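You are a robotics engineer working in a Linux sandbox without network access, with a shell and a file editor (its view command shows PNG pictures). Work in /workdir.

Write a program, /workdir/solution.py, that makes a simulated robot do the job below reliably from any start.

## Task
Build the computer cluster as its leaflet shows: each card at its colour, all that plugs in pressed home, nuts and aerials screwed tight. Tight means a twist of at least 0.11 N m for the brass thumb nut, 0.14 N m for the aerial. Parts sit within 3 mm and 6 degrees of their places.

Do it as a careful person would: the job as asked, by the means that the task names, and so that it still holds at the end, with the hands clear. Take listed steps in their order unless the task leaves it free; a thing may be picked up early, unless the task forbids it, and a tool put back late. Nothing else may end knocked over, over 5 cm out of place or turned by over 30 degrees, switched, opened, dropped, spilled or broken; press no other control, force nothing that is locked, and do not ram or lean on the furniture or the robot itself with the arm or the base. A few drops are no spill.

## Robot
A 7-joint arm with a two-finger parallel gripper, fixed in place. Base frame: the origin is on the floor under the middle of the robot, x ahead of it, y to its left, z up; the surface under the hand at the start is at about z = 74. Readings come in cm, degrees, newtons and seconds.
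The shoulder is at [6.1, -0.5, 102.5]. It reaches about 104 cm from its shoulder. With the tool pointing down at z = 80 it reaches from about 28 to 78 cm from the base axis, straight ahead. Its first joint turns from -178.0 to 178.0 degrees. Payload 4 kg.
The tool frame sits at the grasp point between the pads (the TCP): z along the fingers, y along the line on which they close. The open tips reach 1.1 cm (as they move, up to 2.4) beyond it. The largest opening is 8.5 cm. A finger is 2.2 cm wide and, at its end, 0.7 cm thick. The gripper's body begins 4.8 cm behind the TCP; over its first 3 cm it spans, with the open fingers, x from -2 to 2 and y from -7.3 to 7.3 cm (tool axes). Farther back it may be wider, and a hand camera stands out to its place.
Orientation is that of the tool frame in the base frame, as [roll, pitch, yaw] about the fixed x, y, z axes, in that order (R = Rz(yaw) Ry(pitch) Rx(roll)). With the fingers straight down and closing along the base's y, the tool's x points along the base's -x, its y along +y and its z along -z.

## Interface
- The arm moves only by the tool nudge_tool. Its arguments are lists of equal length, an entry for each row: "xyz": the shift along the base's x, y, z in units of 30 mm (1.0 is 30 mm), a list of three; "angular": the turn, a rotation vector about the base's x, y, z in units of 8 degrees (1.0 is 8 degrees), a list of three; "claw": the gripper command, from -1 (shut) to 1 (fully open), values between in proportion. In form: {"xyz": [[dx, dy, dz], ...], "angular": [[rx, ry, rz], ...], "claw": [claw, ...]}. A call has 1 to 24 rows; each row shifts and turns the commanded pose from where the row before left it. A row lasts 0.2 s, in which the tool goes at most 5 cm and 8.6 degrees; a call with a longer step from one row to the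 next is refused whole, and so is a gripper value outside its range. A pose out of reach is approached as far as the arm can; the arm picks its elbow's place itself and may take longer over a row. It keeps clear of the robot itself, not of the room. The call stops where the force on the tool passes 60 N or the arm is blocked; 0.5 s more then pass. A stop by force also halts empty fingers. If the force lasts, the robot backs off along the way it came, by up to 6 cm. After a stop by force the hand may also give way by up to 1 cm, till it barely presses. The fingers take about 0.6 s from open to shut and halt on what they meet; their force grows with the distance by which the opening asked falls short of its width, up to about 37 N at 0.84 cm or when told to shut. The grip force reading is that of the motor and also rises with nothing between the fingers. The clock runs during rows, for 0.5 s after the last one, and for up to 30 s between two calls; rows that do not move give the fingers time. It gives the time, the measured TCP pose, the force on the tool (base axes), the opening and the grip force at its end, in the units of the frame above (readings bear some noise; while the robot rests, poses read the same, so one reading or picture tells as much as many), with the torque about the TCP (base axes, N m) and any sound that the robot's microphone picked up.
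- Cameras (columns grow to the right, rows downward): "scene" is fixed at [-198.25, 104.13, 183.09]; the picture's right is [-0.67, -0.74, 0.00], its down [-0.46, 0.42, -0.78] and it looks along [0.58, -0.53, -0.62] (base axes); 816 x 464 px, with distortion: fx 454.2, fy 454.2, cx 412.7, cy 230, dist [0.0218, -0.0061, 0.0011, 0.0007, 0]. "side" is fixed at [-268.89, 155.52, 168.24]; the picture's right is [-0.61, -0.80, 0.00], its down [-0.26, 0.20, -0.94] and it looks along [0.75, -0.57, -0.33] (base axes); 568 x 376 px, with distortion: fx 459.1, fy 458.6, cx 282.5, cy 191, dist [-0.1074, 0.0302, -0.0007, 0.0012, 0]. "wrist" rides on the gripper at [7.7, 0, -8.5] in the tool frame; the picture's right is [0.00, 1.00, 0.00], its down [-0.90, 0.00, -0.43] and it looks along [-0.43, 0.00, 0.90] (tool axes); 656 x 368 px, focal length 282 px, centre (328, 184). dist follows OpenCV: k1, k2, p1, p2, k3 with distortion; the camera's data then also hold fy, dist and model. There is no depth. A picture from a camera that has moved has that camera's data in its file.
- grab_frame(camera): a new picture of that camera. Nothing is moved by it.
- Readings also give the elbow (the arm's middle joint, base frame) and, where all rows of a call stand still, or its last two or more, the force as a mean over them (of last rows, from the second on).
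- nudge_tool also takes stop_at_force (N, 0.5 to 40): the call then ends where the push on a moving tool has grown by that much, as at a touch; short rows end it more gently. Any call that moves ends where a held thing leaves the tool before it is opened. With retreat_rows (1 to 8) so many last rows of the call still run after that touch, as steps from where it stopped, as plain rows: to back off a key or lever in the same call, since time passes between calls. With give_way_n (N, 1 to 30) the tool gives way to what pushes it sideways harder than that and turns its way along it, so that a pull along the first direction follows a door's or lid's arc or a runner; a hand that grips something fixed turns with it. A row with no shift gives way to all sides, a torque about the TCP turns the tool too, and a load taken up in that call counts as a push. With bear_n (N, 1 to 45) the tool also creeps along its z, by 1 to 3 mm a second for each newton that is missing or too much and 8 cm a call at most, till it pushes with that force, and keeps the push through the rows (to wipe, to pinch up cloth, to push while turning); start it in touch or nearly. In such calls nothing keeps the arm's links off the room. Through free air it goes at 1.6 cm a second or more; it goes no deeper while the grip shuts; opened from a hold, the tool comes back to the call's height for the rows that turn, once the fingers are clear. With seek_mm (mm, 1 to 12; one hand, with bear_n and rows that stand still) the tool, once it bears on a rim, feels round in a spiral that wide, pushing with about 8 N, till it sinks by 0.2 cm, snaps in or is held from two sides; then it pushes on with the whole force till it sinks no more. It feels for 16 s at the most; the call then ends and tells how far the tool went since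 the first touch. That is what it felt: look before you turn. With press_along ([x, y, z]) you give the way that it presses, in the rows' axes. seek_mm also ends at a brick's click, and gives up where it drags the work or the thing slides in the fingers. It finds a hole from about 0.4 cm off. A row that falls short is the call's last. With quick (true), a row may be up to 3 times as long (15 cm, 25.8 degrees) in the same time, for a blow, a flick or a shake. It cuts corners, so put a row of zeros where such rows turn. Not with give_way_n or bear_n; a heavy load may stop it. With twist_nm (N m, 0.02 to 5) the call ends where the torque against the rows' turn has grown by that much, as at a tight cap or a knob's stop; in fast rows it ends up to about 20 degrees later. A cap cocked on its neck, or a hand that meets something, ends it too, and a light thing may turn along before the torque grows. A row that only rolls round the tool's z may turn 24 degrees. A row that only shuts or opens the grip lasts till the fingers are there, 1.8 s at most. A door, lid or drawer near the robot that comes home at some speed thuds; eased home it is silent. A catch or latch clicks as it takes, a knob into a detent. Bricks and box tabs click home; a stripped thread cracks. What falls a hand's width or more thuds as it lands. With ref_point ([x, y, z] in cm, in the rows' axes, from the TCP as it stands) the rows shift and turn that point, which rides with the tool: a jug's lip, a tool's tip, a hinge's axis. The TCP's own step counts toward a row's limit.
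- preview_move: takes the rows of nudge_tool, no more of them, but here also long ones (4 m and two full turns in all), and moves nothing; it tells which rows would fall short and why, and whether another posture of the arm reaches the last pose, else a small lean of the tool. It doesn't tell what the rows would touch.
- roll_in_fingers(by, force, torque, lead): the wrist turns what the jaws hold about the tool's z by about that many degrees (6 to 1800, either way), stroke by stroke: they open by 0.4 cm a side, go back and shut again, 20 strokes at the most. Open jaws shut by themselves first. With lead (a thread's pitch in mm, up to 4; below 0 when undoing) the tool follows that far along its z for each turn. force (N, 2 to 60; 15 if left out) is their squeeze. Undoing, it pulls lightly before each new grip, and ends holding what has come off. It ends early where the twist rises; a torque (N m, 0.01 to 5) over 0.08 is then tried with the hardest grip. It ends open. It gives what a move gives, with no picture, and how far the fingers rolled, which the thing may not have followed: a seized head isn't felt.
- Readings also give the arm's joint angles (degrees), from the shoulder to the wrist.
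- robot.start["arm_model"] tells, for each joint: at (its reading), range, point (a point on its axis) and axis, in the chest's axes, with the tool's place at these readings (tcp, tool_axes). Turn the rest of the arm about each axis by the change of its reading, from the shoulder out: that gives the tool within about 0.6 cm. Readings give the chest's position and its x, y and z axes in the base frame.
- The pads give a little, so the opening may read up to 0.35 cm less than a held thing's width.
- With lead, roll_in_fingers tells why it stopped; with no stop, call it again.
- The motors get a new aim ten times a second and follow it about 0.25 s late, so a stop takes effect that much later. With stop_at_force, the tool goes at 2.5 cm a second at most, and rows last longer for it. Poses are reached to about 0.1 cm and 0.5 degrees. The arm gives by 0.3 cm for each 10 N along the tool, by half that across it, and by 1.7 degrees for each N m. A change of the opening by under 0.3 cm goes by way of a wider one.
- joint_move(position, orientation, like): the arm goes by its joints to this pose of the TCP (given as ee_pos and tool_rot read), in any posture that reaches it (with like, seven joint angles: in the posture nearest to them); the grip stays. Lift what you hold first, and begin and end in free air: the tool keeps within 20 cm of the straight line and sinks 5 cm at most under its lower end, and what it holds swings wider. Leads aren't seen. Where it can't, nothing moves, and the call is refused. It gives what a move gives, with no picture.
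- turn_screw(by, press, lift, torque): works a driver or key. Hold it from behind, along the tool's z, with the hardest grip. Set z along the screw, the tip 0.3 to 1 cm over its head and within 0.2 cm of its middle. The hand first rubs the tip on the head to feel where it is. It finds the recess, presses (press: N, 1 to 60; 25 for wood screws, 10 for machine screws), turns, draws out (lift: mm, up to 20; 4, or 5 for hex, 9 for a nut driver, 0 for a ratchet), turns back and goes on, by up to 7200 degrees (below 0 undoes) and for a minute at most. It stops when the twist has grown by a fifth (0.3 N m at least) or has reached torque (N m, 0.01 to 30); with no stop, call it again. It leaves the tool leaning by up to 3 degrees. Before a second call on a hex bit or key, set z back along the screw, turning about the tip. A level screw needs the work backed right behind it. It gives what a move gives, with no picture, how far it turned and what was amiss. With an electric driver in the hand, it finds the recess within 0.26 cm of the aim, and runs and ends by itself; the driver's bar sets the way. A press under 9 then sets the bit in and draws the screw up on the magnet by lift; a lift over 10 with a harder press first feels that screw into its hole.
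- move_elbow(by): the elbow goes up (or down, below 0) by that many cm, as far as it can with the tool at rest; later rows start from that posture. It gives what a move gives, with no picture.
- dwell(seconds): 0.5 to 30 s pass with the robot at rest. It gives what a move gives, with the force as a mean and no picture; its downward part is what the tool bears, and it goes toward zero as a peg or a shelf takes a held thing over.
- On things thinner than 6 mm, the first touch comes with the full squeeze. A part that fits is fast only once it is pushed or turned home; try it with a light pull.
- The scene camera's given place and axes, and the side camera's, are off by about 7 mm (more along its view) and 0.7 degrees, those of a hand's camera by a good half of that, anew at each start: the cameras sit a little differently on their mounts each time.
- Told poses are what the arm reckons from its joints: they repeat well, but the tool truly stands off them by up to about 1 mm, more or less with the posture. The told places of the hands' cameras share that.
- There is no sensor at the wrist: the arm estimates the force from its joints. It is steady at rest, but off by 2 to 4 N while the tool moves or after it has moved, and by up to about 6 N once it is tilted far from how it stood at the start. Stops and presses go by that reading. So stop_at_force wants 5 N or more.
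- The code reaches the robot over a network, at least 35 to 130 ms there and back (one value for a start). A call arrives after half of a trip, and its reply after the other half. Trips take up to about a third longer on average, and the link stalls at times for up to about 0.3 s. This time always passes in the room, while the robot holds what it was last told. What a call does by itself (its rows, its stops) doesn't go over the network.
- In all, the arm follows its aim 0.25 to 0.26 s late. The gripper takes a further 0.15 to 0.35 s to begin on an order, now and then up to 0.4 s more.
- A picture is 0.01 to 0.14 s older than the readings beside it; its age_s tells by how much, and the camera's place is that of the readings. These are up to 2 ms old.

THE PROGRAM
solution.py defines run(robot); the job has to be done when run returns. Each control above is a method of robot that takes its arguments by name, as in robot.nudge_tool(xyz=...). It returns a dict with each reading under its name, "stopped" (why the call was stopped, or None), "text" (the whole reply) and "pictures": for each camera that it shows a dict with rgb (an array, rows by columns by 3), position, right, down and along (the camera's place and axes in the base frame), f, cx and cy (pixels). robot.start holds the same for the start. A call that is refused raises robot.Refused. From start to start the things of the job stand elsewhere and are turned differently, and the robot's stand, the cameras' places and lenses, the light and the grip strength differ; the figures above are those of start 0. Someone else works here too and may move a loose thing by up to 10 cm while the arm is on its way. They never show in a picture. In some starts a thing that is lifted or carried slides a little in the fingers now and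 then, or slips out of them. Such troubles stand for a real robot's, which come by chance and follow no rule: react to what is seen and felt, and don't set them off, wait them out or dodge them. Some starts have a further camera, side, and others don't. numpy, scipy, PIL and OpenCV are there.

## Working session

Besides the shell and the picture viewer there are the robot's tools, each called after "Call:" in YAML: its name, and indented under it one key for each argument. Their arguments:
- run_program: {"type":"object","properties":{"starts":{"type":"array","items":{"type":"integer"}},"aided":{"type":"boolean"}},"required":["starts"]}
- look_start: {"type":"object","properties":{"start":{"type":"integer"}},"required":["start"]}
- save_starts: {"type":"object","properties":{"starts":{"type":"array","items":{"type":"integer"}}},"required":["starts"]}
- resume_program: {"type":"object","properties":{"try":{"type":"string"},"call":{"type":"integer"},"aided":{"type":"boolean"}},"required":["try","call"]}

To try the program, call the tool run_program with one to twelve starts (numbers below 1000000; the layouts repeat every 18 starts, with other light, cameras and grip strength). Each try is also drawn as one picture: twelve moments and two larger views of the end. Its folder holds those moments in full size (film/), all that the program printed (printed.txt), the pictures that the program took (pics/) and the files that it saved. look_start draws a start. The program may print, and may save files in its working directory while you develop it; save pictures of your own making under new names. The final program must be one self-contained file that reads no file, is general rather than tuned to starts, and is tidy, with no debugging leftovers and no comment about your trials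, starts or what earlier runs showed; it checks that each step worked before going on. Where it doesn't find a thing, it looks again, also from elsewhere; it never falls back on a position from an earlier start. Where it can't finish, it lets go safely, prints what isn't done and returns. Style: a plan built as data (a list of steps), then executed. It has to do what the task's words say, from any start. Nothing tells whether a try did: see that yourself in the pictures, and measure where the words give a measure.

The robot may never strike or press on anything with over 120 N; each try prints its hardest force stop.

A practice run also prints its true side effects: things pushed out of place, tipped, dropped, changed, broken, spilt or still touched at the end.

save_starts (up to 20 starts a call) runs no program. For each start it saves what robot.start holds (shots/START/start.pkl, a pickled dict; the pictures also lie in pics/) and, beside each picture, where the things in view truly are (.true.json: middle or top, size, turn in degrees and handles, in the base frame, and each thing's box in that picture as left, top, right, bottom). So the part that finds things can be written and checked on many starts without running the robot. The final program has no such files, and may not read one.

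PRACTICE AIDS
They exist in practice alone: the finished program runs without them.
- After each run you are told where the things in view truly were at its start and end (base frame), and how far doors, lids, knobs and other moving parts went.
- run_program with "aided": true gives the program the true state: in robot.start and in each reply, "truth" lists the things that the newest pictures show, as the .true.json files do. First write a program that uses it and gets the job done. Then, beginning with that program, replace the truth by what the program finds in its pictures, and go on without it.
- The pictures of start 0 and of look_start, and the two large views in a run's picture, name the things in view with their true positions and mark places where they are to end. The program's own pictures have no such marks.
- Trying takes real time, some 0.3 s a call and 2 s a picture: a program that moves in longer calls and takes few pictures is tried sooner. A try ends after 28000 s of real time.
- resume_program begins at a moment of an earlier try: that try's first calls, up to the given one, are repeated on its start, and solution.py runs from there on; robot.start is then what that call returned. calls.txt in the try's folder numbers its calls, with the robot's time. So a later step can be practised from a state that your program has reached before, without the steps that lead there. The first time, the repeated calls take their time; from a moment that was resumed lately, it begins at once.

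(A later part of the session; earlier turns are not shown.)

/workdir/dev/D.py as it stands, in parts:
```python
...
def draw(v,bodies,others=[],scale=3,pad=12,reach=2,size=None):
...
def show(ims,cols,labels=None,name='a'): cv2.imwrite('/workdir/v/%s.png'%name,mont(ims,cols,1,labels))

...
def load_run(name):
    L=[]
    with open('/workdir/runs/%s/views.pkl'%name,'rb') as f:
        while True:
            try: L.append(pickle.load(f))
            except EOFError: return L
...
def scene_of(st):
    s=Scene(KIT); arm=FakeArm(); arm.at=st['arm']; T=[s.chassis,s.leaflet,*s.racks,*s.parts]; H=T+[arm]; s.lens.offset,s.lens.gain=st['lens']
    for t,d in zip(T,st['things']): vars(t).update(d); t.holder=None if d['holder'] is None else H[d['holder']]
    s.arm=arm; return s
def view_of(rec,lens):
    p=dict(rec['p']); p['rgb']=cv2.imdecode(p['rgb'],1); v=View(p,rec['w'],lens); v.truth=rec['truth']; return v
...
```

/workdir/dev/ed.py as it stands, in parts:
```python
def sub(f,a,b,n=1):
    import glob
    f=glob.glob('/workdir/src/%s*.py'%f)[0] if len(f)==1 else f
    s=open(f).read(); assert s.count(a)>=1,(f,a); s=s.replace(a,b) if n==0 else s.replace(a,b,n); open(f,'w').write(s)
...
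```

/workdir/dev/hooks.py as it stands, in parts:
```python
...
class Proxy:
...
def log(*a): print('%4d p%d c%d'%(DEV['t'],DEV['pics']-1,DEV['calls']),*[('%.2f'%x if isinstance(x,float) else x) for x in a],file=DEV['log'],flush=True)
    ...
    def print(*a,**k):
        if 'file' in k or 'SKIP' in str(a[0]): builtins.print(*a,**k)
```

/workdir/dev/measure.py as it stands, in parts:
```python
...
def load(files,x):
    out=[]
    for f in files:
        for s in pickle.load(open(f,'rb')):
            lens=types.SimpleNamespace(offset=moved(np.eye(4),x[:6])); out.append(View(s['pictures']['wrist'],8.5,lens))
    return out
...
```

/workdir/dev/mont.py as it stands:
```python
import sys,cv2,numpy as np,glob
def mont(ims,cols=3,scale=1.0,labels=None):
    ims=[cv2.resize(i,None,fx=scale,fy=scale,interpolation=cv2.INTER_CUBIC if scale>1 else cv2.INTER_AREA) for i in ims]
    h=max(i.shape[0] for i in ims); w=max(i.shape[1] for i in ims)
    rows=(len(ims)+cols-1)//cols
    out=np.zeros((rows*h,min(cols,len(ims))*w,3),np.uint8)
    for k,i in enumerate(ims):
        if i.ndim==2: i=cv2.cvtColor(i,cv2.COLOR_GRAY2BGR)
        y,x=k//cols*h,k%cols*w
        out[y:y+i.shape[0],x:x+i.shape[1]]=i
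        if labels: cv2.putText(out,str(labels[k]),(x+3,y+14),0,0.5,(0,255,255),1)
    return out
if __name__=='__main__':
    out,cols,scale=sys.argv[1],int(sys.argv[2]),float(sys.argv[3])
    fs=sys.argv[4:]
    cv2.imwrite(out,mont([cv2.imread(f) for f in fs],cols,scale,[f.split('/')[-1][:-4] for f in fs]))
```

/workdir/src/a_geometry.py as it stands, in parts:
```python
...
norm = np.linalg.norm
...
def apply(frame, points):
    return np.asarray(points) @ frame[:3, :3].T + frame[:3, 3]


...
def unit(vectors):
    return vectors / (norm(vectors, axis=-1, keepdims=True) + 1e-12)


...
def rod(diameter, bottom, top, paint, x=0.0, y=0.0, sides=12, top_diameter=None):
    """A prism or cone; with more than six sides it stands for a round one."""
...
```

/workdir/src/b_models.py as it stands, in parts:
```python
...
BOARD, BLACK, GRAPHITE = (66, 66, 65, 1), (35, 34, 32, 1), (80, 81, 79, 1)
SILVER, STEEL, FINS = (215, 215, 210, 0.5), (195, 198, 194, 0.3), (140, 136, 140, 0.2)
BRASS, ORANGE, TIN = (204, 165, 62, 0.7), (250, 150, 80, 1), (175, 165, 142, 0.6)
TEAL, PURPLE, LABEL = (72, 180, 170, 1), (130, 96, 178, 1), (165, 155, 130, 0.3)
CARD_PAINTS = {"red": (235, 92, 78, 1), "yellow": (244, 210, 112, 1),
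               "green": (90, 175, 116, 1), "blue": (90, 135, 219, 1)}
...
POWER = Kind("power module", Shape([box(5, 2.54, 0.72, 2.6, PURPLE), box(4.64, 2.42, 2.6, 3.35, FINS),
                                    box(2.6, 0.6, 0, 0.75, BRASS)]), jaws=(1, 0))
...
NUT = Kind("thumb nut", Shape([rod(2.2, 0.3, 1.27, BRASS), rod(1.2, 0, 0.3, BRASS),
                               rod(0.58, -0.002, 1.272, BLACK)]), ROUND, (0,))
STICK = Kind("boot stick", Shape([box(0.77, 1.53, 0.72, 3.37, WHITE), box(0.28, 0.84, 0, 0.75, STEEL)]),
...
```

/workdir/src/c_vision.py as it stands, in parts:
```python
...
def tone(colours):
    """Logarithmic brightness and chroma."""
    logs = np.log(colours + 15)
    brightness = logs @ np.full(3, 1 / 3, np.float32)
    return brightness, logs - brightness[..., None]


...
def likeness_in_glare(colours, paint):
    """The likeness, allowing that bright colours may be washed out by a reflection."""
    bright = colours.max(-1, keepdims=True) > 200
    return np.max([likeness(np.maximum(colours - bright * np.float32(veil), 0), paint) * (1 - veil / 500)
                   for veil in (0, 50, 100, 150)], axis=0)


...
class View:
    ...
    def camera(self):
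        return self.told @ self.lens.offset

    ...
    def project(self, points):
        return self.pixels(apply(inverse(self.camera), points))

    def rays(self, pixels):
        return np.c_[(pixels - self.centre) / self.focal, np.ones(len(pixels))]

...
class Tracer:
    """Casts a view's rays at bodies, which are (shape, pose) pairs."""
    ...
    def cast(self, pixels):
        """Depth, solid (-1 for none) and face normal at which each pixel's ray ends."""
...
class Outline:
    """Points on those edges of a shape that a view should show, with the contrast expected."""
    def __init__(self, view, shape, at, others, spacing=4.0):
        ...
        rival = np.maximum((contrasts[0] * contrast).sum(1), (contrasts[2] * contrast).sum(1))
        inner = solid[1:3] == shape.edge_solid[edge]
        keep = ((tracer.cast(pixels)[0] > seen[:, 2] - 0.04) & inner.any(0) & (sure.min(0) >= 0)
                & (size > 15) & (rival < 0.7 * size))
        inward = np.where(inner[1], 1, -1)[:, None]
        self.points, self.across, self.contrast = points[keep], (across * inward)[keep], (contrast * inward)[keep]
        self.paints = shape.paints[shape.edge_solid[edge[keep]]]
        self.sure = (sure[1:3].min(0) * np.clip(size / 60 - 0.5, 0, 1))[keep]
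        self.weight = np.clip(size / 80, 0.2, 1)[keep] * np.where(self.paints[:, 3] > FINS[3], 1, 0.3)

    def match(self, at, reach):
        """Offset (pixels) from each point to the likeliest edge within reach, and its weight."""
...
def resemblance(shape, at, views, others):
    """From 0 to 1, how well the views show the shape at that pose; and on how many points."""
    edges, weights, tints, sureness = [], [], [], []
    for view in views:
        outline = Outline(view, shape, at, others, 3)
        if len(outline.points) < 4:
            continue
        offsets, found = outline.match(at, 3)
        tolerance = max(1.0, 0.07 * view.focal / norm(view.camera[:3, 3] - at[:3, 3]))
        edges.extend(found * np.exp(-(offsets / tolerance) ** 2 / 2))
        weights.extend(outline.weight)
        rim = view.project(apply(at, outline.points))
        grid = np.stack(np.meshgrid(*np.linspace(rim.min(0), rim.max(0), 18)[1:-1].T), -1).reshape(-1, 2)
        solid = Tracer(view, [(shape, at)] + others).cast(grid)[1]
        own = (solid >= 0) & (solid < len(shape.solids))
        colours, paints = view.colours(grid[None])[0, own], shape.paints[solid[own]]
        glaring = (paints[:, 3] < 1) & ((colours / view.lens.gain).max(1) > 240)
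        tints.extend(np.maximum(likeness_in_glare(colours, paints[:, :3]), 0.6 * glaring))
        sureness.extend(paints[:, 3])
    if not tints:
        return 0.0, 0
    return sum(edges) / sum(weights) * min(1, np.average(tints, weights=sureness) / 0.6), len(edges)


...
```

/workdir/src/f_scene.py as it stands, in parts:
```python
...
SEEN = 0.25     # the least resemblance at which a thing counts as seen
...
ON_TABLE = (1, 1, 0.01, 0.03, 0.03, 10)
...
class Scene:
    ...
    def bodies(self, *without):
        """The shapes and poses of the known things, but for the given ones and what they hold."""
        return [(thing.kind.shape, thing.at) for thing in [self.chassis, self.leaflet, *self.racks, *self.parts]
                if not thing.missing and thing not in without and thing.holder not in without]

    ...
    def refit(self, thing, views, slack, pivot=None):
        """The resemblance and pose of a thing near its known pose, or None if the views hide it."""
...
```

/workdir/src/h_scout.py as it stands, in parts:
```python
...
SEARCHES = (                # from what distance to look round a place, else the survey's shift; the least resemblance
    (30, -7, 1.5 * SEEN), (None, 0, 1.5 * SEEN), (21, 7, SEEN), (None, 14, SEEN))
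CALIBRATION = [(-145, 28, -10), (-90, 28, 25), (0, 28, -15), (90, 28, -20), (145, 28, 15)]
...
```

```bash
cd /workdir; cat build.py dev/hooks.py dev/D.py dev/ed.py dev/u21.py; cat dev/L.sh
```

```text
import os,sys,glob,re
src='\n'.join(open(f).read() for f in sorted(glob.glob('/workdir/src/*.py')))
if sys.argv[1:2]==['final']:
    src=''.join(l for l in src.splitlines(True) if not l.lstrip().startswith('debug('))
else:
    a=sys.argv[1:]; src+=''.join('\n%s=%s'%(k,os.environ.get(k,v)) for k,v in (('LAST',99),('SKIP',0),('DROP',0),('FAKE',0)))+'\nRESUME=%r\n'%((a[0],int(a[1]),int(a[2])) if a else None,)+open('/workdir/dev/hooks.py').read()
    if a: print([l for l in open('/workdir/runs/%s/log.txt'%a[0]) if '=== STEP %s '%a[1] in l])
compile(src,'solution.py','exec'); open('/workdir/solution.py','w').write(src); print(len(src.splitlines()),'lines')
# development hooks: logging, saving views and states
import pickle,time,os,resource
np.set_printoptions(suppress=True,linewidth=200,precision=2)
DEV=dict(truth=[],calls=0,pics=0,t=0,log=open('log.txt','w'),t0=time.time())
TN={'chassis':'cluster chassis','fan':'cluster fan','drive':'storage drive','thumb nut':'brass thumb nut',**{c+' card':c+' computer card' for c in CARDS}}
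class Proxy:
    def __init__(s,r): s._r=r; s.start=r.start; s.Refused=r.Refused
    def __getattr__(s,n):
        f=getattr(s._r,n)
        def g(**kw):
            if n=='nudge_tool' and DEV.get('drop') is not None:
                k=DEV['drop']; m=len(kw['claw']); DEV['drop']-=m
                if k<m or 'stop_at_force' in kw:
                    k=min(k,m-1); DEV['drop']=None; c=min(1,2*(DEV['w']+1.5)/8.5-1); Z=[[0,0,0]]*3
                    f(xyz=(kw['xyz']+Z)[:k+4][:24],angular=(kw['angular']+Z)[:k+4][:24],claw=([-1]*k+[c]*4)[:24]); DEV['calls']+=2
                    d=dict(f(xyz=Z[:1],angular=Z[:1],claw=[-1])); d['stopped']='DROPPED'; DEV['w']=d['grip_width']; log('DROPPED',d['ee_pos']); return d
            d=f(**kw); DEV['calls']+=1
            if 'truth' in d: DEV['truth']=d['truth']
            if n=='grab_frame':
                p=dict(d['pictures']['wrist']); p['rgb']=cv2.imencode('.png',p['rgb'])[1]
                with open('views.pkl','ab') as o: pickle.dump(dict(p=p,w=DEV.get('w',8.5),truth=d.get('truth'),call=DEV['calls'],state=state(DEV['b']) if 'b' in DEV else None),o)
                DEV['pics']+=1
            elif 'time_s' in d:
                DEV['t']=d['time_s']; DEV['w']=d['grip_width']
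                if (d.get('heard') or d['stopped']) and 'bear_n' not in kw and n!='roll_in_fingers' and (d.get('heard') or kw.get('stop_at_force')!=TOUCH): log('  !',n,d.get('heard'),(d['stopped'] or '')[:60],d['ee_pos'],d['contact_force'],d['grip_width'])
            return d
        return g
PLAN=make_plan(dict(zip(CARDS, SLOTS)))
def things(b): s=b.scene; return [s.chassis,s.leaflet,*s.racks,*s.parts]
def state(b,full=False):
    T=things(b); H=T+[b.arm]
    return dict(clear=b.scene.clear_spots if full else None,lens=(b.scene.lens.offset,b.scene.lens.gain),arm=b.arm.at,aperture=b.arm.aperture,things=[{**{k:v for k,v in vars(t).items() if k not in('kind','holder','imprint')},'imprint':bool(t.imprint) or None,'holder':None if t.holder is None else H.index(t.holder)} for t in T])
def restore(b,st):
    T=things(b); H=T+[b.arm]; b.scene.lens.offset,b.scene.lens.gain=st['lens']; b.arm.aperture=st['aperture']; b.scene.first_clear_spots=b.scene.clear_spots=st.get('clear')
    for t,d in zip(T,st['things']): vars(t).update(d); t.holder=None if d['holder'] is None else H[d['holder']]
def log(*a): print('%4d p%d c%d'%(DEV['t'],DEV['pics']-1,DEV['calls']),*[('%.2f'%x if isinstance(x,float) else x) for x in a],file=DEV['log'],flush=True)
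def terr(th,at):
    k=th.kind; m=apply(at,(0,0,5.6) if k is CHASSIS else k.shape.middle); L=[t for t in DEV['truth'] if t['name']==TN.get(k.name,k.name)]
    if not L: return ''
    t=min(L,key=lambda t:norm(m-t['centre'])); return 'ERR %s yaw%.0f tilt%.0f/%d'%(m-t['centre'],(bearing_of(at[:3,0])-t['yaw']+90)%180-90,np.degrees(np.arccos(min(1,at[2,2]))),t['tilt'])
def debug(tag,*a):
    if tag=='step':
        if a[0]>=LAST: raise Setback('enough')
        DEV['b']=a[1]; pickle.dump(state(a[1],True),open('state%d.pkl'%a[0],'wb')); log('=== STEP',a[0],PLAN[a[0]].kind.name if a[0]<len(PLAN) else '','real %d cpu %d mem %d'%(time.time()-DEV['t0'],time.process_time(),resource.getrusage(0).ru_maxrss/1024))
    elif tag in('follow','pocket','spot','inspect','held','confirm'):
        th,score,at=a[:3]
        if at is None: return log(tag,th.kind.name,'hidden')
        d=step_between(th.at if th.place is not None else at,at); R=th.holder.at[:3,:3] if th.holder else np.eye(3)
        log(tag,th.kind.name,float(score),*(['at',apply(at,th.kind.shape.middle),at[2,:3]] if tag in('spot','inspect') else []),'d',d[:3]@R,np.round(np.degrees(d[3:]@R),1),terr(th,at),*a[3:])
    elif tag=='plan':
        c=a[1]; log(tag,a[0].kind.name,c and 'ROUGH '*c[1].grip.rough+'cost %.2f w%.1f grip %s '%(c[0],c[1].grip.width,apply(c[1].grip.tool,EZ*finger_tip(c[1].grip.width)))+' | '.join('lean%.0f roll%.0f open%.1f c%.2f'%(lean_of(s.tool),DEV['b'].arm.attitude(s.tool)[0],s.opening,s.cost) for s in c[1:]),*a[2:])
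    elif tag=='imprinted':
        if DROP and id(a[0]) not in DEV:
            DEV[id(a[0])]=1; rng=DEV.setdefault('rng',np.random.default_rng(int(abs(DEV['b'].arm.at[0,3])*1000)))
            if rng.random()<DROP: DEV['drop']=int(rng.integers(2,22))
        if FAKE and id(a[0]) not in DEV:
            DEV[id(a[0])]=1; arm=DEV['b'].arm; rng=DEV.setdefault('rng',np.random.default_rng(int(arm.at[0,3]*100))); w=arm.opening; at0=arm.at
            z,ang=rng.uniform(.2,.3 if a[0].kind in(BAR,NUT) else .6),rng.uniform(-6,6); P=pose(EZ*rng.uniform(0,2)); S=P@pose(EZ*z)@turn(EY,ang)@inverse(P)
            arm.set_opening(w+.6); arm.creep(at0@inverse(S)); arm.set_opening(0); S=inverse(arm.at)@at0
            log('FAKE',a[0].kind.name,z,ang,step_between(a[0].place,S@a[0].place)[:3]); pickle.dump(S,open('fake%d.pkl'%(DEV['pics']-1),'wb'))
            arm.glide(raised(arm.at,3),stride=.8); g=arm.glide
            def once(*a,**k): del arm.glide
            arm.glide=once
    elif tag=='before': log(tag,a[0].kind.name,step_between(a[1],a[0].at)[:3],terr(a[0],a[0].at))
    elif tag in('seek','roll'):
        r=a[2]
        if DEV.get('last') is r: return
        DEV['last']=r; log(tag,a[0].kind.name,a[1],(r['stopped'] or '')[:60].replace('stopped in row 1: ',''),r.get('heard'),r.get('the tool went since the first touch',r.get('fingers rolled')),'F',r['contact_force'],'w',r['grip_width'],'j7',r['joint angles'][6],terr(a[0],a[0].at))
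    else: log(tag,*[x.kind.name if isinstance(x,Thing) else x for x in a])
_run=run
def run(robot):
    try:
        if not RESUME: return _run(Proxy(robot))
        b=Builder(Proxy(robot),PLAN); restore(b,pickle.load(open('/workdir/runs/%s/state%d.pkl'%RESUME[:2],'rb')))
        for n in range(RESUME[1],RESUME[2]):
            debug('step',n,b)
            if n==0: b.bring_within_reach(PLAN)
            try: b.carry_out(PLAN[n])
            except Setback as e: print('FAILED',n,e); break
        else: debug('step',RESUME[2],b)
        b.stand_clear()
    finally: log('end real %d'%(time.time()-DEV['t0']))

if os.environ.get('SKIP') or SKIP:
    ATTEMPTS=SKIP; _co=Builder.carry_out
    def co(self,step):
        if step.kind is STICK and not any(p.kind in CARDS.values() and abs(p.place[0,3]-step.seat[0])<1 for p in self.scene.held_by(self.scene.chassis)): return
        if step.kind is NUT and not any(p.kind is BAR for p in self.scene.held_by(self.scene.chassis)): return
        try: _co(self,step)
        except Setback as e: print('SKIPPED',e); log('SKIPPED',e); self.put_aside()
    Builder.carry_out=co

if DROP: Builder.tighten=lambda *a:None
if DROP:
    import builtins
    def print(*a,**k):
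        if 'file' in k or 'SKIP' in str(a[0]): builtins.print(*a,**k)
import pickle,sys,types,time,glob,os
os.environ.setdefault('OMP_NUM_THREADS','1'); os.environ.setdefault('OPENBLAS_NUM_THREADS','1')
for f in sorted(glob.glob('/workdir/src/*.py')): exec(compile(open(f).read(),f,'exec'))
from mont import mont
U=np.array([1,-1,0])/2**.5; V=np.array([1,1,0])/2**.5
np.set_printoptions(suppress=True,linewidth=200,precision=3)
def uvz(u,v,z): return U*u+V*v+EZ*z
STARTS=[0,1,2,3,4,5,6,8,9,10,12,13,14,15]
NAMES={'cluster chassis':CHASSIS,'dust filter':FILTER,'cluster fan':FAN,'locking bar':BAR,'boot stick':STICK,'storage drive':DRIVE,'power module':POWER,'radio module':RADIO,'brass thumb nut':NUT,'aerial':AERIAL,**{c+' computer card':k for c,k in CARDS.items()}}
def true_pose(t):
    k=NAMES[t['name']]; R=turn(EZ,t['yaw'])
    if 'card' in t['name']: R=R@turn(EY,2.7)
    if t['tilt']>80: R=R@turn(EX,90)
    return pose(t['centre'])@R@pose(-k.shape.middle if k is not CHASSIS else (0,0,-5.6))
def dataset(n,cal=True):
    S=pickle.load(open('/workdir/data/s%d.pkl'%n,'rb')); lens=Lens(); c=np.vstack([s['pictures']['wrist']['rgb'][::4,::4].reshape(-1,3) for s in S[:6]]).astype(np.float32); c=c[(c[:,1]>1.04*c[:,0])&(c[:,1]<1.35*c[:,0])&(c[:,1]>70)]; lens.gain=np.float32(MAT[:3])/np.median(c,0)
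    if cal: lens.offset=pickle.load(open('/workdir/data/cal.pkl','rb'))[n][0]
    Vs=[]; T=[]
    for s in S:
        v=View(s['pictures']['wrist'],s['read']['grip_width'],lens); v.tag=s['tag']; v.truth=s['truth']; Vs.append(v)
        if v.tag in('survey','cal'):
            for t in s['truth']:
                if t['name'] in NAMES and not any(t['name']==q['name'] and norm(np.subtract(t['centre'],q['centre']))<1 for q in T): T.append(t)
    return Vs,[(NAMES[t['name']],true_pose(t)) for t in T]
def draw(v,bodies,others=[],scale=3,pad=12,reach=2,size=None):
    outs=[(Outline(v,s,a,bodies[:i]+bodies[i+1:]+others,3),a) for i,(s,a) in enumerate(bodies)]
    px=[v.project(apply(at,o.points)) for o,at in outs]; allp=np.vstack(px)
    if not len(allp): return np.zeros((10,10,3),np.uint8)
    lo=np.maximum(allp.min(0)-pad,0).astype(int); hi=(allp.max(0)+pad).astype(int); crop=v.rgb[lo[1]:hi[1],lo[0]:hi[0],::-1]
    if size: scale=min(size[0]/crop.shape[1],size[1]/crop.shape[0])
    im=cv2.resize(crop,None,fx=scale,fy=scale,interpolation=cv2.INTER_CUBIC); im=(255*(im/255.)**0.75).astype(np.uint8)
    for (o,at),p in zip(outs,px):
        off,w=o.match(at,reach)
        for q,a,b in zip(p,off,w): cv2.circle(im,tuple(np.round(((q-lo+.5)*scale-.5)*16).astype(int).tolist()),14,(0,255,0) if b>0 and abs(a)<.7 else (255,0,255),-1,cv2.LINE_AA,4)
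    return np.ascontiguousarray(im[::-1,::-1])
def show(ims,cols,labels=None,name='a'): cv2.imwrite('/workdir/v/%s.png'%name,mont(ims,cols,1,labels))

def full_truth(n,T):
    cal=pickle.load(open('/workdir/data/cal.pkl','rb')); tr=[a for k,a in T if k is CHASSIS][0]; T=[(k,pose(cal[n][1][:3,3]-tr[:3,3])@a) for k,a in T]
    f=[a for k,a in T if k is FILTER][0]; f=pose(np.r_[f[:2,3],74])@turn(EZ,-45)
    return T+[(RACKS[k],f@pose((x-29.3,y-8.58,0))) for k,(x,y) in enumerate(((-26.53,6.53),(26.5,8.58),(-26.53,-13),(31,-1.98),(26.5,-13.03)))]
def err(k,a,T):
    L=[(norm(apply(a,k.shape.middle)-apply(b,k.shape.middle)),min(apart(a@t,b)[1] for t in k.twins(2))) for q,b in T if q is k]
    return min(L) if L else (-1,-1)

class FakeArm:
    at=None
def load_run(name):
    L=[]
    with open('/workdir/runs/%s/views.pkl'%name,'rb') as f:
        while True:
            try: L.append(pickle.load(f))
            except EOFError: return L
KIT=[POWER,RADIO,FILTER,FAN,DRIVE,DRIVE,*CARDS.values(),BAR,NUT,NUT,*[STICK]*4,AERIAL,AERIAL]
def scene_of(st):
    s=Scene(KIT); arm=FakeArm(); arm.at=st['arm']; T=[s.chassis,s.leaflet,*s.racks,*s.parts]; H=T+[arm]; s.lens.offset,s.lens.gain=st['lens']
    for t,d in zip(T,st['things']): vars(t).update(d); t.holder=None if d['holder'] is None else H[d['holder']]
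    s.arm=arm; return s
def view_of(rec,lens):
    p=dict(rec['p']); p['rgb']=cv2.imdecode(p['rgb'],1); v=View(p,rec['w'],lens); v.truth=rec['truth']; return v
HOOK=[lambda *a:None]
def debug(*a): HOOK[0](*a)
class FakeRobot:
    class Refused(Exception): pass
    def __init__(s,n): s.start=pickle.load(open('/workdir/shots/%d/start.pkl'%(n%18),'rb'))
PLAN=make_plan(dict(zip(CARDS, SLOTS)))
def builder_of(st,n=0):
    b=Builder(FakeRobot(n),PLAN); s=b.scene; b.arm.at=st['arm']; T=[s.chassis,s.leaflet,*s.racks,*s.parts]; H=T+[b.arm]; s.lens.offset,s.lens.gain=st['lens']; s.first_clear_spots=s.clear_spots=st.get('clear')
    for t,d in zip(T,st['things']): vars(t).update(d); t.holder=None if d['holder'] is None else H[d['holder']]
    return b
def state_of(run,n): return pickle.load(open('/workdir/runs/%s/state%d.pkl'%(run.replace('_','_start'),n),'rb'))
def sub(f,a,b,n=1):
    import glob
    f=glob.glob('/workdir/src/%s*.py'%f)[0] if len(f)==1 else f
    s=open(f).read(); assert s.count(a)>=1,(f,a); s=s.replace(a,b) if n==0 else s.replace(a,b,n); open(f,'w').write(s)
def between(f,a,b,new):
    import glob
    f=glob.glob('/workdir/src/%s*.py'%f)[0] if len(f)==1 else f
    s=open(f).read(); i=s.index(a); j=s.index(b,i+1) if b else len(s); open(f,'w').write(s[:i]+new+s[j:])
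from D import *
HOOK[0]=lambda t,*a: t=='ink' and print(r[9:],p,'%.0f %.0f'%a[1:],l.split('tilt')[-1].split()[0])
for f in sorted(glob.glob('../runs/017_start*/log.txt')):
    r=f.split('/')[2]; L=None
    for l in open(f):
        if 'inspect drive' in l and float(l.split()[5])>.4:
            L=L or load_run(r); p=int(l.split()[1][1:]); s=scene_of(L[p+1]['state']); m=np.array(l.split('at [')[1].split(']')[0].split(),float)
            part=min(s.parts[4:6],key=lambda t:norm(t.middle-m)); s.read_lettering(part,[view_of(L[q],s.lens) for q in (p-2,p-1,p)])
L=load_run('017_start104'); s=scene_of(L[14]['state']); print(s.refit(s.parts[0],[view_of(L[q],s.lens) for q in (14,15)],ON_TABLE)[0])
a=Arm(FakeRobot(0)); print(a.pose_at(np.array([45,18,0,65,0,97,0.])), a.pose_at(np.array([23.5, 76.5, -114.2, 62.5, -91.7, -117.4, 175.3]))[:3,3])
for q in ([23.5, 76.5, -114.2, 62.5, -91.7, -117.4, 175.3],[175.2, -40.1, 92.5, 91.8, 57.6, 84.7, 94.8],[52.2, 88.5, 121.8, 48.6, 95.0, -105.5, -175.1],[40,35,0,85,-170,-60,100]):
    print([a.pose_at(x)[:3,3].round().tolist() for x in np.linspace(q,[45,18,0,65,0,97,0.],7)])
#!/bin/bash
# L.sh run from to [grep]
awk "/=== STEP $2 /,/=== STEP $3 /" /workdir/runs/${1/_/_start}/log.txt | grep -E "${4:-.}" | tr -s ' ' | sed -e 's/stopped in row [0-9]*: the force on the tool changed by as mu[a-z ]*/TOUCH /' -e 's/-0\. /0 /g; s/-0\.\]/0]/g; s/\[ /[/g; s/ \]/]/g; s/ c[0-9]* / /; s/\(\.[0-9][0-9]\)[0-9]*/\1/g; s/\b0\.\([0-9]\)/.\1/g; s/None/-/g' | cut -c1-170
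```

```bash
cd /workdir/dev; cat > u22.py <<'E'
from D import *
def comps(shape, at, views, others):
    for view in views:
        outline = Outline(view, shape, at, others, 3)
        offsets, found = outline.match(at, 3)
        tolerance = max(1.0, 0.07 * view.focal / norm(view.camera[:3, 3] - at[:3, 3]))
        e=(found * np.exp(-(offsets / tolerance) ** 2 / 2)).sum()/outline.weight.sum()
        rim = view.project(apply(at, outline.points))
        grid = np.stack(np.meshgrid(*np.linspace(rim.min(0), rim.max(0), 18)[1:-1].T), -1).reshape(-1, 2)
        solid = Tracer(view, [(shape, at)] + others).cast(grid)[1]
        own = (solid >= 0) & (solid < len(shape.solids))
        colours, paints = view.colours(grid[None])[0, own], shape.paints[solid[own]]
        t=likeness_in_glare(colours, paints[:, :3])
        print('edge %.2f'%e,[(k,int((solid[own]==k).sum()),round(float(t[solid[own]==k].mean()),2),np.percentile(colours[solid[own]==k],[20,50,80],axis=0).round().tolist()) for k in set(solid[own])])
if __name__=='__main__':
    L=load_run('017_start104'); s=scene_of(L[14]['state']); Vs=[view_of(L[q],s.lens) for q in (14,15)]; p=s.parts[0]
    sc,at=s.refit(p,Vs,ON_TABLE); print(sc,s.lens.gain); comps(POWER.shape,at,Vs,s.bodies(p))
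    show([draw(v,[(POWER.shape,at)],s.bodies(p),size=(500,400)) for v in Vs],2)
E
python u22.py
```

```text
0.18653527090536356 [1.379 1.373 1.381]
edge 0.39 [(np.int64(0), 46, 0.52, [[57.0, 22.0, 61.0], [60.0, 29.0, 73.0], [70.0, 48.0, 84.0]]), (np.int64(1), 162, 0.49, [[54.0, 45.0, 43.0], [87.0, 81.0, 76.0], [125.0, 118.0, 106.0]])]
edge 0.12 [(np.int64(0), 33, 0.01, [[83.0, 62.0, 59.0], [106.0, 80.0, 70.0], [116.0, 93.0, 78.0]]), (np.int64(1), 148, 0.67, [[50.0, 42.0, 47.0], [91.0, 86.0, 84.0], [161.0, 155.0, 148.0]])]
```

View /workdir/v/a.png

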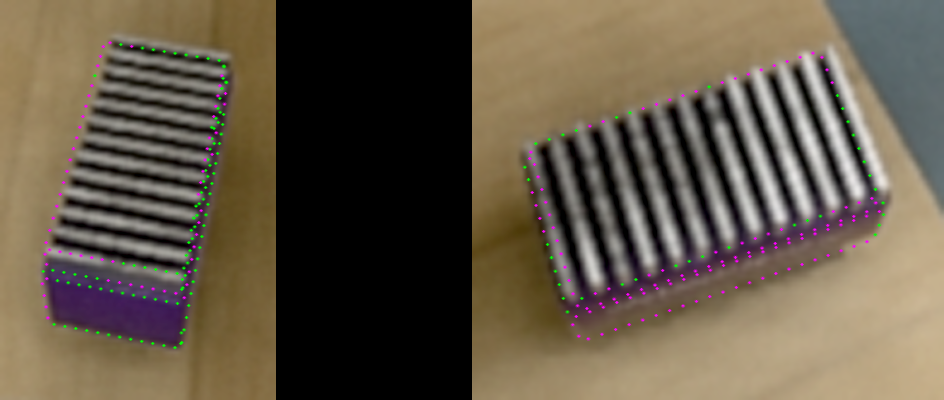

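```bash
cd /workdir; for k in "power module" "radio module" "fan" "locking bar" "thumb nut" "dust filter"; do echo "$k: $(cat runs/01[4-7]*/log.txt | grep "inspect $k" | sed "s/.*inspect $k //" | cut -d' ' -f1 | sort -n | tr '\n' ' ' | sed 's/0\././g')"; done; grep -c "" /dev/null; echo; echo "follow power: $(cat runs/01[4-7]*/log.txt | grep "follow power" | sed "s/.*follow power module //" | cut -d' ' -f1 | sort -n | tr '\n' ' '| sed 's/0\././g')"; echo "pocket power: $(cat runs/01[4-7]*/log.txt | grep "pocket power" | sed "s/.*pocket power module //" | cut -d' ' -f1 | sort -n | tr '\n' ' '| sed 's/0\././g')";  echo "spot power: $(cat runs/01[4-7]*/log.txt | grep "spot power" | sed "s/.*spot power module //" | cut -d' ' -f1 | sort -n | tr '\n' ' '| sed 's/0\././g')"; echo "confirm power: $(cat runs/01[4-7]*/log.txt | grep "confirm power" | sed "s/.*confirm power module //" | cut -d' ' -f1 | sort -n | tr '\n' ' '| sed 's/0\././g')"; ls runs/*/views.pkl | wc -l
```

```text
power module: .00 .21 .22 .22 .22 .22 .22 .23 .23 .23 .23 .24 .25 .25 .29 .34 .35 .35 .37 .38 .39 .39 .39 .39 .41 .41 .41 .41 .42 .43 .43 .43 .43 .44 .44 .45 .45 .45 .45 .45 .45 .45 .46 .46 .46 .46 .47 .47 .47 .47 .48 .48 .49 .49 .49 .50 .50 .50 .50 .50 .51 .51 .51 .54 .56 .57 .57 .57 .59 .59 
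radio module: .41 .44 .46 .46 .46 .47 .49 .49 .50 .50 .51 .51 .52 .52 .53 .54 .54 .54 .54 .54 .55 .55 .55 .56 .56 .56 .57 .57 .57 .58 .58 .58 .58 .59 .59 .59 .59 .60 .61 .63 .63 .66 
fan: .09 .30 .38 .42 .45 .45 .46 .46 .46 .50 .51 .51 .52 .52 .52 .53 .53 .54 .55 .55 .56 .57 .57 .58 .59 .59 .59 .60 .60 .61 .62 .64 .65 .65 .66 .70 .73 
locking bar: .39 .48 .49 .53 .56 .56 .61 .61 .62 .63 .64 .65 .66 .67 .67 .67 .67 .68 .68 .68 .69 .70 .70 .70 .70 .71 .71 .71 .71 .72 .72 .73 .73 .74 .77 .78 .78 
thumb nut: .00 .03 .03 .03 .40 .45 .45 .46 .49 .49 .50 .50 .50 .51 .51 .51 .52 .52 .53 .54 .55 .55 .56 .56 .56 .56 .57 .57 .57 .57 .58 .58 .58 .59 .59 .60 .61 .62 .62 .62 .62 .63 .64 .64 .64 .65 .65 .66 .66 .67 .68 .69 .69 .69 .69 .69 .69 .71 .71 .71 .72 .72 .73 .74 .74 .74 .74 .74 .78 .78 .79 
dust filter: .04 .04 .05 .05 .06 .06 .08 .08 .08 .09 .09 .11 .26 .26 .30 .30 .31 .33 .33 .35 .35 .35 .36 .37 .40 .41 .42 .45 .57 .57 .58 .62 .63 .63 .63 .64 .65 .65 .67 
0

follow power: .29 .30 .31 .34 .35 .37 .41 .41 .42 .42 .43 .43 .44 .44 .45 .45 .45 .45 .46 .46 .46 .46 .47 .47 .48 .48 .48 .49 .50 .51 .52 .53 .54 .54 .55 .57 .58 .58 .58 .58 .59 .59 .59 .59 .61 .61 .61 .62 .62 .63 .63 .64 .64 .64 .65 .69 
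pocket power: hidden .01 .01 .01 .01 .01 .01 .01 .01 .01 .01 .01 .01 .01 .01 .01 .01 .01 .01 .01 .01 .02 .02 .02 .02 .02 .02 .02 .02 .02 .02 .02 .02 .02 .02 .02 .02 .02 .02 .02 .02 .02 .02 .02 .03 .03 .03 .03 .03 .03 .03 .03 .03 .04 .04 .04 .04 .04 .04 .05 .05 .05 .05 .05 .05 .05 .05 .06 .06 .06 .06 .06 .06 .06 .06 .06 .06 .06 .07 .07 .07 .07 .07 .08 .11 
spot power: .25 .30 .36 .37 .37 .38 .43 .43 .43 .43 .43 .43 .47 .47 .48 .48 .49 .49 .49 .49 .49 .51 .51 .53 .54 .54 .54 .56 
confirm power: .38 .39 .46 .46 .50 .53 .54 .58 .59 .60 .60 .63 .64 .65 .66 .68 .68 .68 .68 .69 .69 .69 .73 .73 .73 
33
```

```bash
cd /workdir/dev; cat > mkinsp.py <<'E'
from D import *
C=[]
for f in sorted(glob.glob('../runs/01[4-7]_start*/log.txt')):
    r=f.split('/')[2]; L=None
    if not os.path.exists(f.replace('log.txt','views.pkl')): continue
    for l in open(f):
        if ' inspect ' in l and 'chassis' not in l:
            L=L or load_run(r); p=int(l.split()[1][1:]); name=l.split('inspect ')[1].split(' at [')[0].rsplit(' ',1); sc=float(name[1]); name=name[0]
            if p+1>=len(L) or not L[p+1]['state']: continue
            st=L[p+1]['state']; s=scene_of(st); m=np.array(l.split('at [')[1].split(']')[0].split(),float)
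            P=[(norm(t.middle-m),k) for k,t in enumerate(s.parts) if t.kind.name==name and t.place is not None]
            if not P or min(P)[0]>1: continue
            k=min(P)[1]; n=3 if s.parts[k].imprint and r[:3]=='017' else 2
            e=norm(np.array(l.split('ERR [')[1].split(']')[0].split(),float)) if 'ERR' in l else -1
            C.append(dict(run=r,p=p,k=k,old=sc,err=e,state=st,recs=[{**L[q],'state':None} for q in range(p-n+1,p+1)]))
pickle.dump(C,open('../data/insp.pkl','wb')); print(len(C))
E
python mkinsp.py; ls -la ../data/insp.pkl
cat > u23.py <<'E'
from D import *
C=pickle.load(open('../data/insp.pkl','rb')); R={}
for i,c in enumerate(C):
    s=scene_of(c['state']); p=s.parts[c['k']]
    if sys.argv[1:] and p.kind.name.split()[0] not in sys.argv[1:]: continue
    Vs=[view_of(r,s.lens) for r in c['recs']]; sc=(s.refit(p,Vs,ON_TABLE) or [0])[0]
    R.setdefault(p.kind.name.split()[-1] if 'card' in p.kind.name else p.kind.name,[]).append((round(sc*100),round(c['old']*100),i))
for k,v in R.items():
    t=sorted(x for x in v if x[1]>=18); print(k,len(t),'mean %.1f/%.1f'%tuple(np.mean(t,0)[:2]),' '.join('%d/%d#%d'%x for x in t[:9]),'| low',[x[0] for x in v if x[1]<18])
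E
time python u23.py
```

```text
458
-rw-r--r-- 1 agent agent 428141943 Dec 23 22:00 ../data/insp.pkl
power module 69 mean 37.8/41.4 15/21#294 15/22#292 17/22#295 17/22#297 17/22#298 18/22#293 18/23#289 18/24#291 19/23#286 | low [0]
radio module 42 mean 52.5/54.3 29/41#42 43/49#229 44/44#383 44/50#228 45/46#21 45/51#227 46/46#382 46/50#41 47/46#170 | low []
dust filter 26 mean 48.0/46.1 32/30#11 32/30#12 33/26#25 34/26#10 35/35#5 37/31#6 37/35#19 38/33#17 38/35#7 | low [6, 4, 10, 5]
fan 36 mean 55.3/54.6 30/30#337 35/45#336 42/42#338 46/38#131 46/46#390 47/46#59 48/45#113 50/50#148 51/46#74 | low [13]
card 39 mean 53.3/52.7 34/34#239 38/33#443 38/35#213 40/37#368 40/46#179 41/37#447 45/45#44 46/46#178 46/46#396 | low []
locking bar 37 mean 66.9/66.1 40/39#399 49/48#347 50/49#400 54/53#345 57/56#346 58/56#277 62/61#149 63/63#343 64/64#76 | low []
thumb nut 67 mean 61.2/61.4 39/40#187 41/55#46 44/46#184 44/49#51 44/59#49 45/45#407 47/57#77 48/49#47 48/50#79 | low [1, 1, 2, 1]
boot stick 40 mean 48.9/50.2 14/30#243 22/38#244 26/22#246 27/27#245 27/27#250 27/34#258 28/28#249 30/30#247 30/30#255 | low [20, 10, 3, 1, 12]
aerial 45 mean 55.9/55.6 18/18#141 19/19#145 19/19#380 23/23#378 24/25#138 27/24#221 27/28#140 28/28#144 28/28#377 | low [35, 20, 19, 12]
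drive 35 mean 49.1/47.2 16/18#441 23/23#433 24/24#438 24/25#431 25/25#437 26/26#436 26/26#439 27/27#430 27/27#442 | low [15, 17, 16]
real	0m41.769s
user	0m40.140s
sys	0m1.201s
```

```bash
cd /workdir/dev; cp -r ../src /tmp/src_v6; cat > e11.py <<'E'
from ed import *
sub('c','''        solid = Tracer(view, [(shape, at)] + others).cast(grid)[1]
''','''        _, solid, normal = Tracer(view, [(shape, at)] + others).cast(grid)
''')
sub('c','''        sureness.extend(paints[:, 3])
''','''        facing = -(unit(view.rays(grid)) * normal).sum(1)[own]     # a face seen at a slant mirrors the table
        sureness.extend(paints[:, 3] * np.clip(facing / 0.6, 0.1, 1) ** 3)
''')
E
grep -q "mirrors the table" ../src/c_vision.py || python e11.py; python u23.py
```

```text
power module 69 mean 38.9/41.4 20/22#295 21/21#294 22/22#292 22/22#297 22/22#298 23/23#286 23/23#289 23/24#291 24/22#293 | low [0]
radio module 42 mean 52.4/54.3 29/41#42 43/49#229 44/44#383 44/50#228 45/46#21 45/51#227 46/46#382 46/50#41 47/46#170 | low []
dust filter 26 mean 47.6/46.1 30/30#11 31/26#25 31/30#12 33/26#10 34/35#5 35/31#6 37/35#7 37/35#19 38/33#17 | low [6, 4, 12, 6]
fan 36 mean 55.6/54.6 30/30#337 36/45#336 42/42#338 47/46#59 47/46#390 48/45#113 49/38#131 50/50#148 51/46#74 | low [14]
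card 39 mean 54.5/52.7 37/34#239 38/33#443 40/46#179 42/37#368 44/37#447 45/45#44 46/46#178 46/46#396 47/42#60 | low []
locking bar 37 mean 67.6/66.1 50/39#399 53/48#347 55/53#345 57/56#346 58/49#400 58/56#277 62/61#149 63/63#343 64/64#76 | low []
thumb nut 67 mean 60.4/61.4 27/40#187 32/46#184 35/51#190 38/55#46 42/49#51 43/59#49 45/45#407 46/49#47 46/53#48 | low [1, 1, 2, 1]
boot stick 40 mean 49.0/50.2 14/30#243 25/38#244 26/22#246 27/27#250 27/34#258 28/27#245 28/28#249 30/30#247 30/30#255 | low [23, 10, 2, 1, 15]
aerial 45 mean 55.9/55.6 18/18#141 19/19#145 20/19#380 24/23#378 24/24#221 24/25#138 28/28#140 28/28#144 28/28#377 | low [35, 20, 19, 13]
drive 35 mean 51.6/47.2 16/18#441 23/23#433 24/24#438 24/25#431 25/25#437 26/26#436 26/26#439 27/27#430 27/27#442 | low [15, 17, 16]
```

```bash
cd /workdir/dev; cat > u24.py <<'E'
from D import *
from u22 import comps
C=pickle.load(open('../data/insp.pkl','rb')); ims=[];lab=[]
for i in map(int,sys.argv[1:]):
    c=C[i]; s=scene_of(c['state']); p=s.parts[c['k']]; Vs=[view_of(r,s.lens) for r in c['recs']][-2:]
    sc,at=s.refit(p,Vs,ON_TABLE)
    for v in Vs: ims.append(draw(v,[(p.kind.shape,at)],s.bodies(p),size=(250,220))); lab.append('%d %.2f'%(i,resemblance(p.kind.shape,at,[v],s.bodies(p))[0]))
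show(ims,6,lab)
E
python u24.py 187 184 46 42 243 244 295 294 293
```

```text
(no output)
```

View /workdir/v/a.png

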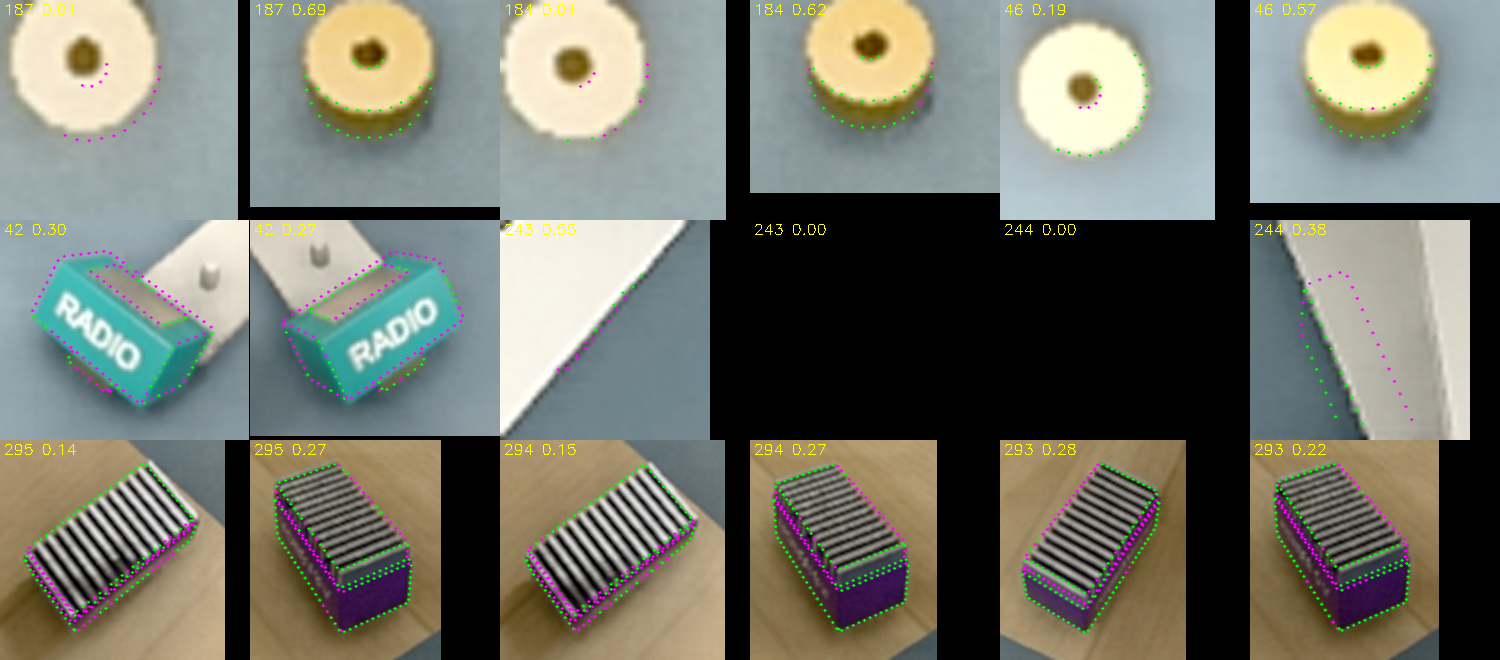

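```bash
cd /workdir/dev; cat > e12.py <<'E'
from ed import *
sub('c','''np.where(self.paints[:, 3] > FINS[3], 1, 0.3)''','''np.where(sure.min(0)[keep] > FINS[3], 1, 0.3)''')
sub('c','''np.clip(facing / 0.6, 0.1, 1) ** 3''','''np.clip(facing / 0.5, 0.1, 1) ** 3''')
E
grep -q "sure.min(0)\[keep\]" ../src/c_vision.py || python e12.py
cat > u25.py <<'E'
from D import *
C=pickle.load(open('../data/insp.pkl','rb')); K={'power':POWER,'nut':NUT}[sys.argv[1]]; rows=[]
for i,c in enumerate(C):
    s=scene_of(c['state']); p=s.parts[c['k']]
    if p.kind is not K or c['old']<.18: continue
    for view in [view_of(r,s.lens) for r in c['recs']]:
        rim=view.project(apply(p.at,K.shape.corners)).reshape(-1,2); grid = np.stack(np.meshgrid(*np.linspace(rim.min(0), rim.max(0), 30)[1:-1].T), -1).reshape(-1, 2)
        _,solid,n=Tracer(view,[(K.shape,p.at)]+s.bodies(p)).cast(grid); f=-(unit(view.rays(grid))*n).sum(1); own=(solid==0)&(f>.45)
        if own.sum()>10: m=np.median(view.colours(grid[None])[0,own],0); rows.append((float(likeness_in_glare(m,np.float32(K.shape.paints[0,:3]))),i,*m.round(),*tone(m)[1].round(2),(m/view.lens.gain).max()))
rows=np.array(sorted(rows)); np.set_printoptions(precision=2); print(rows[:14]); print(len(rows),np.percentile(rows,[10,50,90],axis=0))
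E
python u25.py power; python u25.py nut; python u23.py power red green blue yellow thumb
```

```text
[[  0.01  38.   194.   192.   190.     0.01   0.    -0.01 162.22]
 [  0.01 294.    78.    55.    55.     0.19  -0.1   -0.1   56.8 ]
 [  0.01 289.    71.    50.    50.     0.18  -0.09  -0.09  51.15]
 [  0.01 298.    81.    55.    58.     0.19  -0.12  -0.07  58.38]
 [  0.02 291.    71.    46.    51.     0.21  -0.15  -0.06  51.59]
 [  0.02 326.   189.   188.   198.    -0.01  -0.02   0.03 209.26]
 [  0.03 286.    87.    61.    67.     0.17  -0.12  -0.05  62.76]
 [  0.03  70.   145.   154.   162.    -0.05   0.     0.05 159.62]
 [  0.03 292.    77.    52.    57.     0.18  -0.13  -0.05  55.51]
 [  0.03  23.   138.   149.   157.    -0.06   0.01   0.05 155.24]
 [  0.03  20.   164.   157.   165.     0.01  -0.03   0.02 151.51]
 [  0.03 297.    76.    50.    57.     0.19  -0.15  -0.05  55.17]
 [  0.03 295.    81.    58.    63.     0.16  -0.11  -0.04  58.48]
 [  0.04 288.    81.    54.    62.     0.18  -0.14  -0.04  58.72]]
162 [[  0.2   26.    49.1   18.4   66.1   -0.03  -0.54   0.06  55.64]
 [  0.93 165.    87.    68.   112.     0.    -0.23   0.24 105.23]
 [  1.   326.   150.9  126.9  187.     0.18  -0.13   0.46 192.91]]
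[[  0.   187.   140.   142.   127.     0.03   0.04  -0.07 153.25]
 [  0.   191.   167.   165.   144.     0.05   0.04  -0.09 181.9 ]
 [  0.   190.   166.   162.   142.     0.05   0.03  -0.09 180.92]
 [  0.   184.   169.   165.   141.     0.06   0.04  -0.1  184.64]
 [  0.01 185.   150.   144.   124.     0.07   0.03  -0.1  163.34]
 [  0.02 350.   230.   240.   213.     0.01   0.05  -0.06 254.51]
 [  0.11 217.   310.   298.   248.     0.08   0.04  -0.13 253.42]
 [  0.13  49.   220.   223.   193.     0.04   0.05  -0.08 253.33]
 [  0.19  77.   228.   222.   194.     0.06   0.03  -0.09 251.08]
 [  0.27 452.   260.   241.   206.     0.1    0.02  -0.12 233.84]
 [  0.36 187.   183.   162.   100.     0.22   0.1   -0.33 200.25]
 [  0.38 184.   182.   160.    98.     0.22   0.11  -0.33 198.61]
 [  0.41  62.   259.   256.   203.     0.08   0.07  -0.15 254.35]
 [  0.44 349.   229.   228.   187.     0.06   0.06  -0.13 253.89]]
144 [[  0.51  63.   130.3  100.3   20.3    0.1    0.05  -0.94 115.24]
 [  0.98 188.5  195.   162.    60.     0.39   0.19  -0.57 181.23]
 [  1.   406.   270.4  240.7  176.7    0.59   0.35  -0.14 253.4 ]]
power module 69 mean 40.0/41.4 22/21#294 22/22#292 22/22#297 23/22#298 24/22#295 24/23#289 25/22#293 25/24#291 25/25#288 | low [0]
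card 39 mean 54.2/52.7 37/34#239 38/33#443 40/46#179 41/37#368 42/35#213 42/37#447 45/45#44 46/46#178 46/46#396 | low []
thumb nut 67 mean 60.8/61.4 32/40#187 39/46#184 41/55#46 42/49#51 42/51#190 43/59#49 45/45#407 46/49#47 47/53#48 | low [1, 1, 2, 1]
```

```bash
cd /workdir/dev; cat > u26.py <<'E'
from D import *
from u22 import comps
C=pickle.load(open('../data/insp.pkl','rb'))
for i in map(int,sys.argv[1:]):
    c=C[i]; s=scene_of(c['state']); p=s.parts[c['k']]; Vs=[view_of(r,s.lens) for r in c['recs']]
    sc,at=s.refit(p,Vs,ON_TABLE); print(i,c['run'],round(sc,2)); comps(p.kind.shape,at,Vs,s.bodies(p))
E
python u26.py 294 293 187 46 | sed 's/np.int64//g; s/\.0,/,/g; s/\.0\]/]/g'
```

```text
294 017_start104 0.22
edge 0.17 [((0), 21, 0.02, [[72, 48, 53], [95, 68, 69], [115, 95, 76]]), ((1), 124, 0.77, [[66, 58, 62], [127, 124, 116], [198, 195, 195]])]
edge 0.38 [((0), 69, 0.29, [[44, 9, 45], [51, 18, 59], [72, 40, 71]]), ((1), 115, 0.4, [[64, 58, 63], [97, 93, 83], [131, 128, 114]])]
293 017_start104 0.25
edge 0.30 [((0), 44, 0.35, [[65, 34, 51], [77, 46, 69], [87, 61, 86]]), ((1), 121, 0.61, [[59, 50, 54], [99, 94, 90], [147, 142, 133]])]
edge 0.36 [((0), 69, 0.25, [[38, 7, 39], [45, 14, 52], [62, 35, 62]]), ((1), 117, 0.41, [[59, 51, 57], [90, 85, 77], [117, 113, 102]])]
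187 017_start100 0.32
edge 0.14 [((0), 40, 0, [[126, 131, 120], [138, 140, 125], [156, 153, 133]]), ((2), 11, 0.07, [[208, 193, 154], [212, 200, 170], [223, 210, 175]])]
edge 0.69 [((0), 118, 0.68, [[73, 66, 24], [91, 80, 42], [177, 155, 93]]), ((2), 2, 0.01, [[116, 89, 36], [118, 91, 37], [120, 93, 37]])]
46 015_start18 0.41
edge 0.39 [((0), 49, 0.37, [[190, 190, 156], [208, 207, 169], [218, 219, 177]]), ((2), 14, 0.01, [[126, 108, 57], [150, 134, 87], [189, 177, 129]])]
edge 0.59 [((0), 127, 0.62, [[83, 76, 34], [126, 112, 66], [210, 198, 131]]), ((2), 6, 0, [[98, 71, 16], [128, 104, 43], [142, 116, 52]])]
```

```bash
cd /workdir/dev; cat > e13.py <<'E'
from ed import *
sub('b','(140, 136, 140, 0.2)','(140, 136, 133, 0.2)')
sub('b','(130, 96, 178, 1)','(136, 96, 172, 1)')
sub('b','''CARD_PAINTS = {''','''BORE = (70, 52, 20, 0.4)
CARD_PAINTS = {''')
sub('b','rod(0.58, -0.002, 1.272, BLACK)','rod(0.58, -0.002, 1.272, BORE)')
sub('h','(None, 14, SEEN))','(None, 14, 0.75 * SEEN))')
E
grep -q "BORE" ../src/b_models.py || python e13.py; python u23.py power thumb
```

```text
power module 69 mean 41.4/41.4 28/21#294 28/22#297 28/23#289 29/22#298 30/22#292 30/45#20 31/22#295 31/24#291 31/25#288 | low [0]
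thumb nut 67 mean 61.3/61.4 38/40#187 42/46#184 44/51#190 45/45#407 45/49#51 46/57#77 46/59#49 47/55#46 48/50#79 | low [1, 0, 0, 2]
```

```bash
cd /workdir/dev; cat u13.py; python -m pyflakes ../solution.py 2>&1 | head -3
```

```text
from D import *
for n in (2,9,12,16):
    b=builder_of(state_of('016_29',n),29); s=b.scene; step=PLAN[n]
    part=[p for p in s.parts if p.kind is step.kind and p.holder is not s.chassis][0]; k=part.kind
    spot=s.clear_spot(part,b.arm.shoulder); goal=b.seat(step); print(k.name,len(grips_for(k)))
    for rest in k.rests[1:]:
        res=''; t=time.time()
        for yaw in (10,130,250):
            part.put(spot@turn(EZ,yaw)@rest); res+=' |'
            for i in range(5):
                try: c,site=b.route(part,goal)
                except Setback: res+=' NONE'; break
                if site is None: res+=' ANY'; break
                res+=' %s%.0f'%('G' if site is goal else 'U' if site.at[2,2]>.99 else 'L',c[0])
                if site is goal: break
                part.put(raised(c[2].at,0 if site.at[2,2]>.99 else -HOVER),site.holder)
        print('   up=',np.round(rest[2,:3],1),res,'%.1fs'%((time.time()-t)/3))
python3.13: No module named pyflakes
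```

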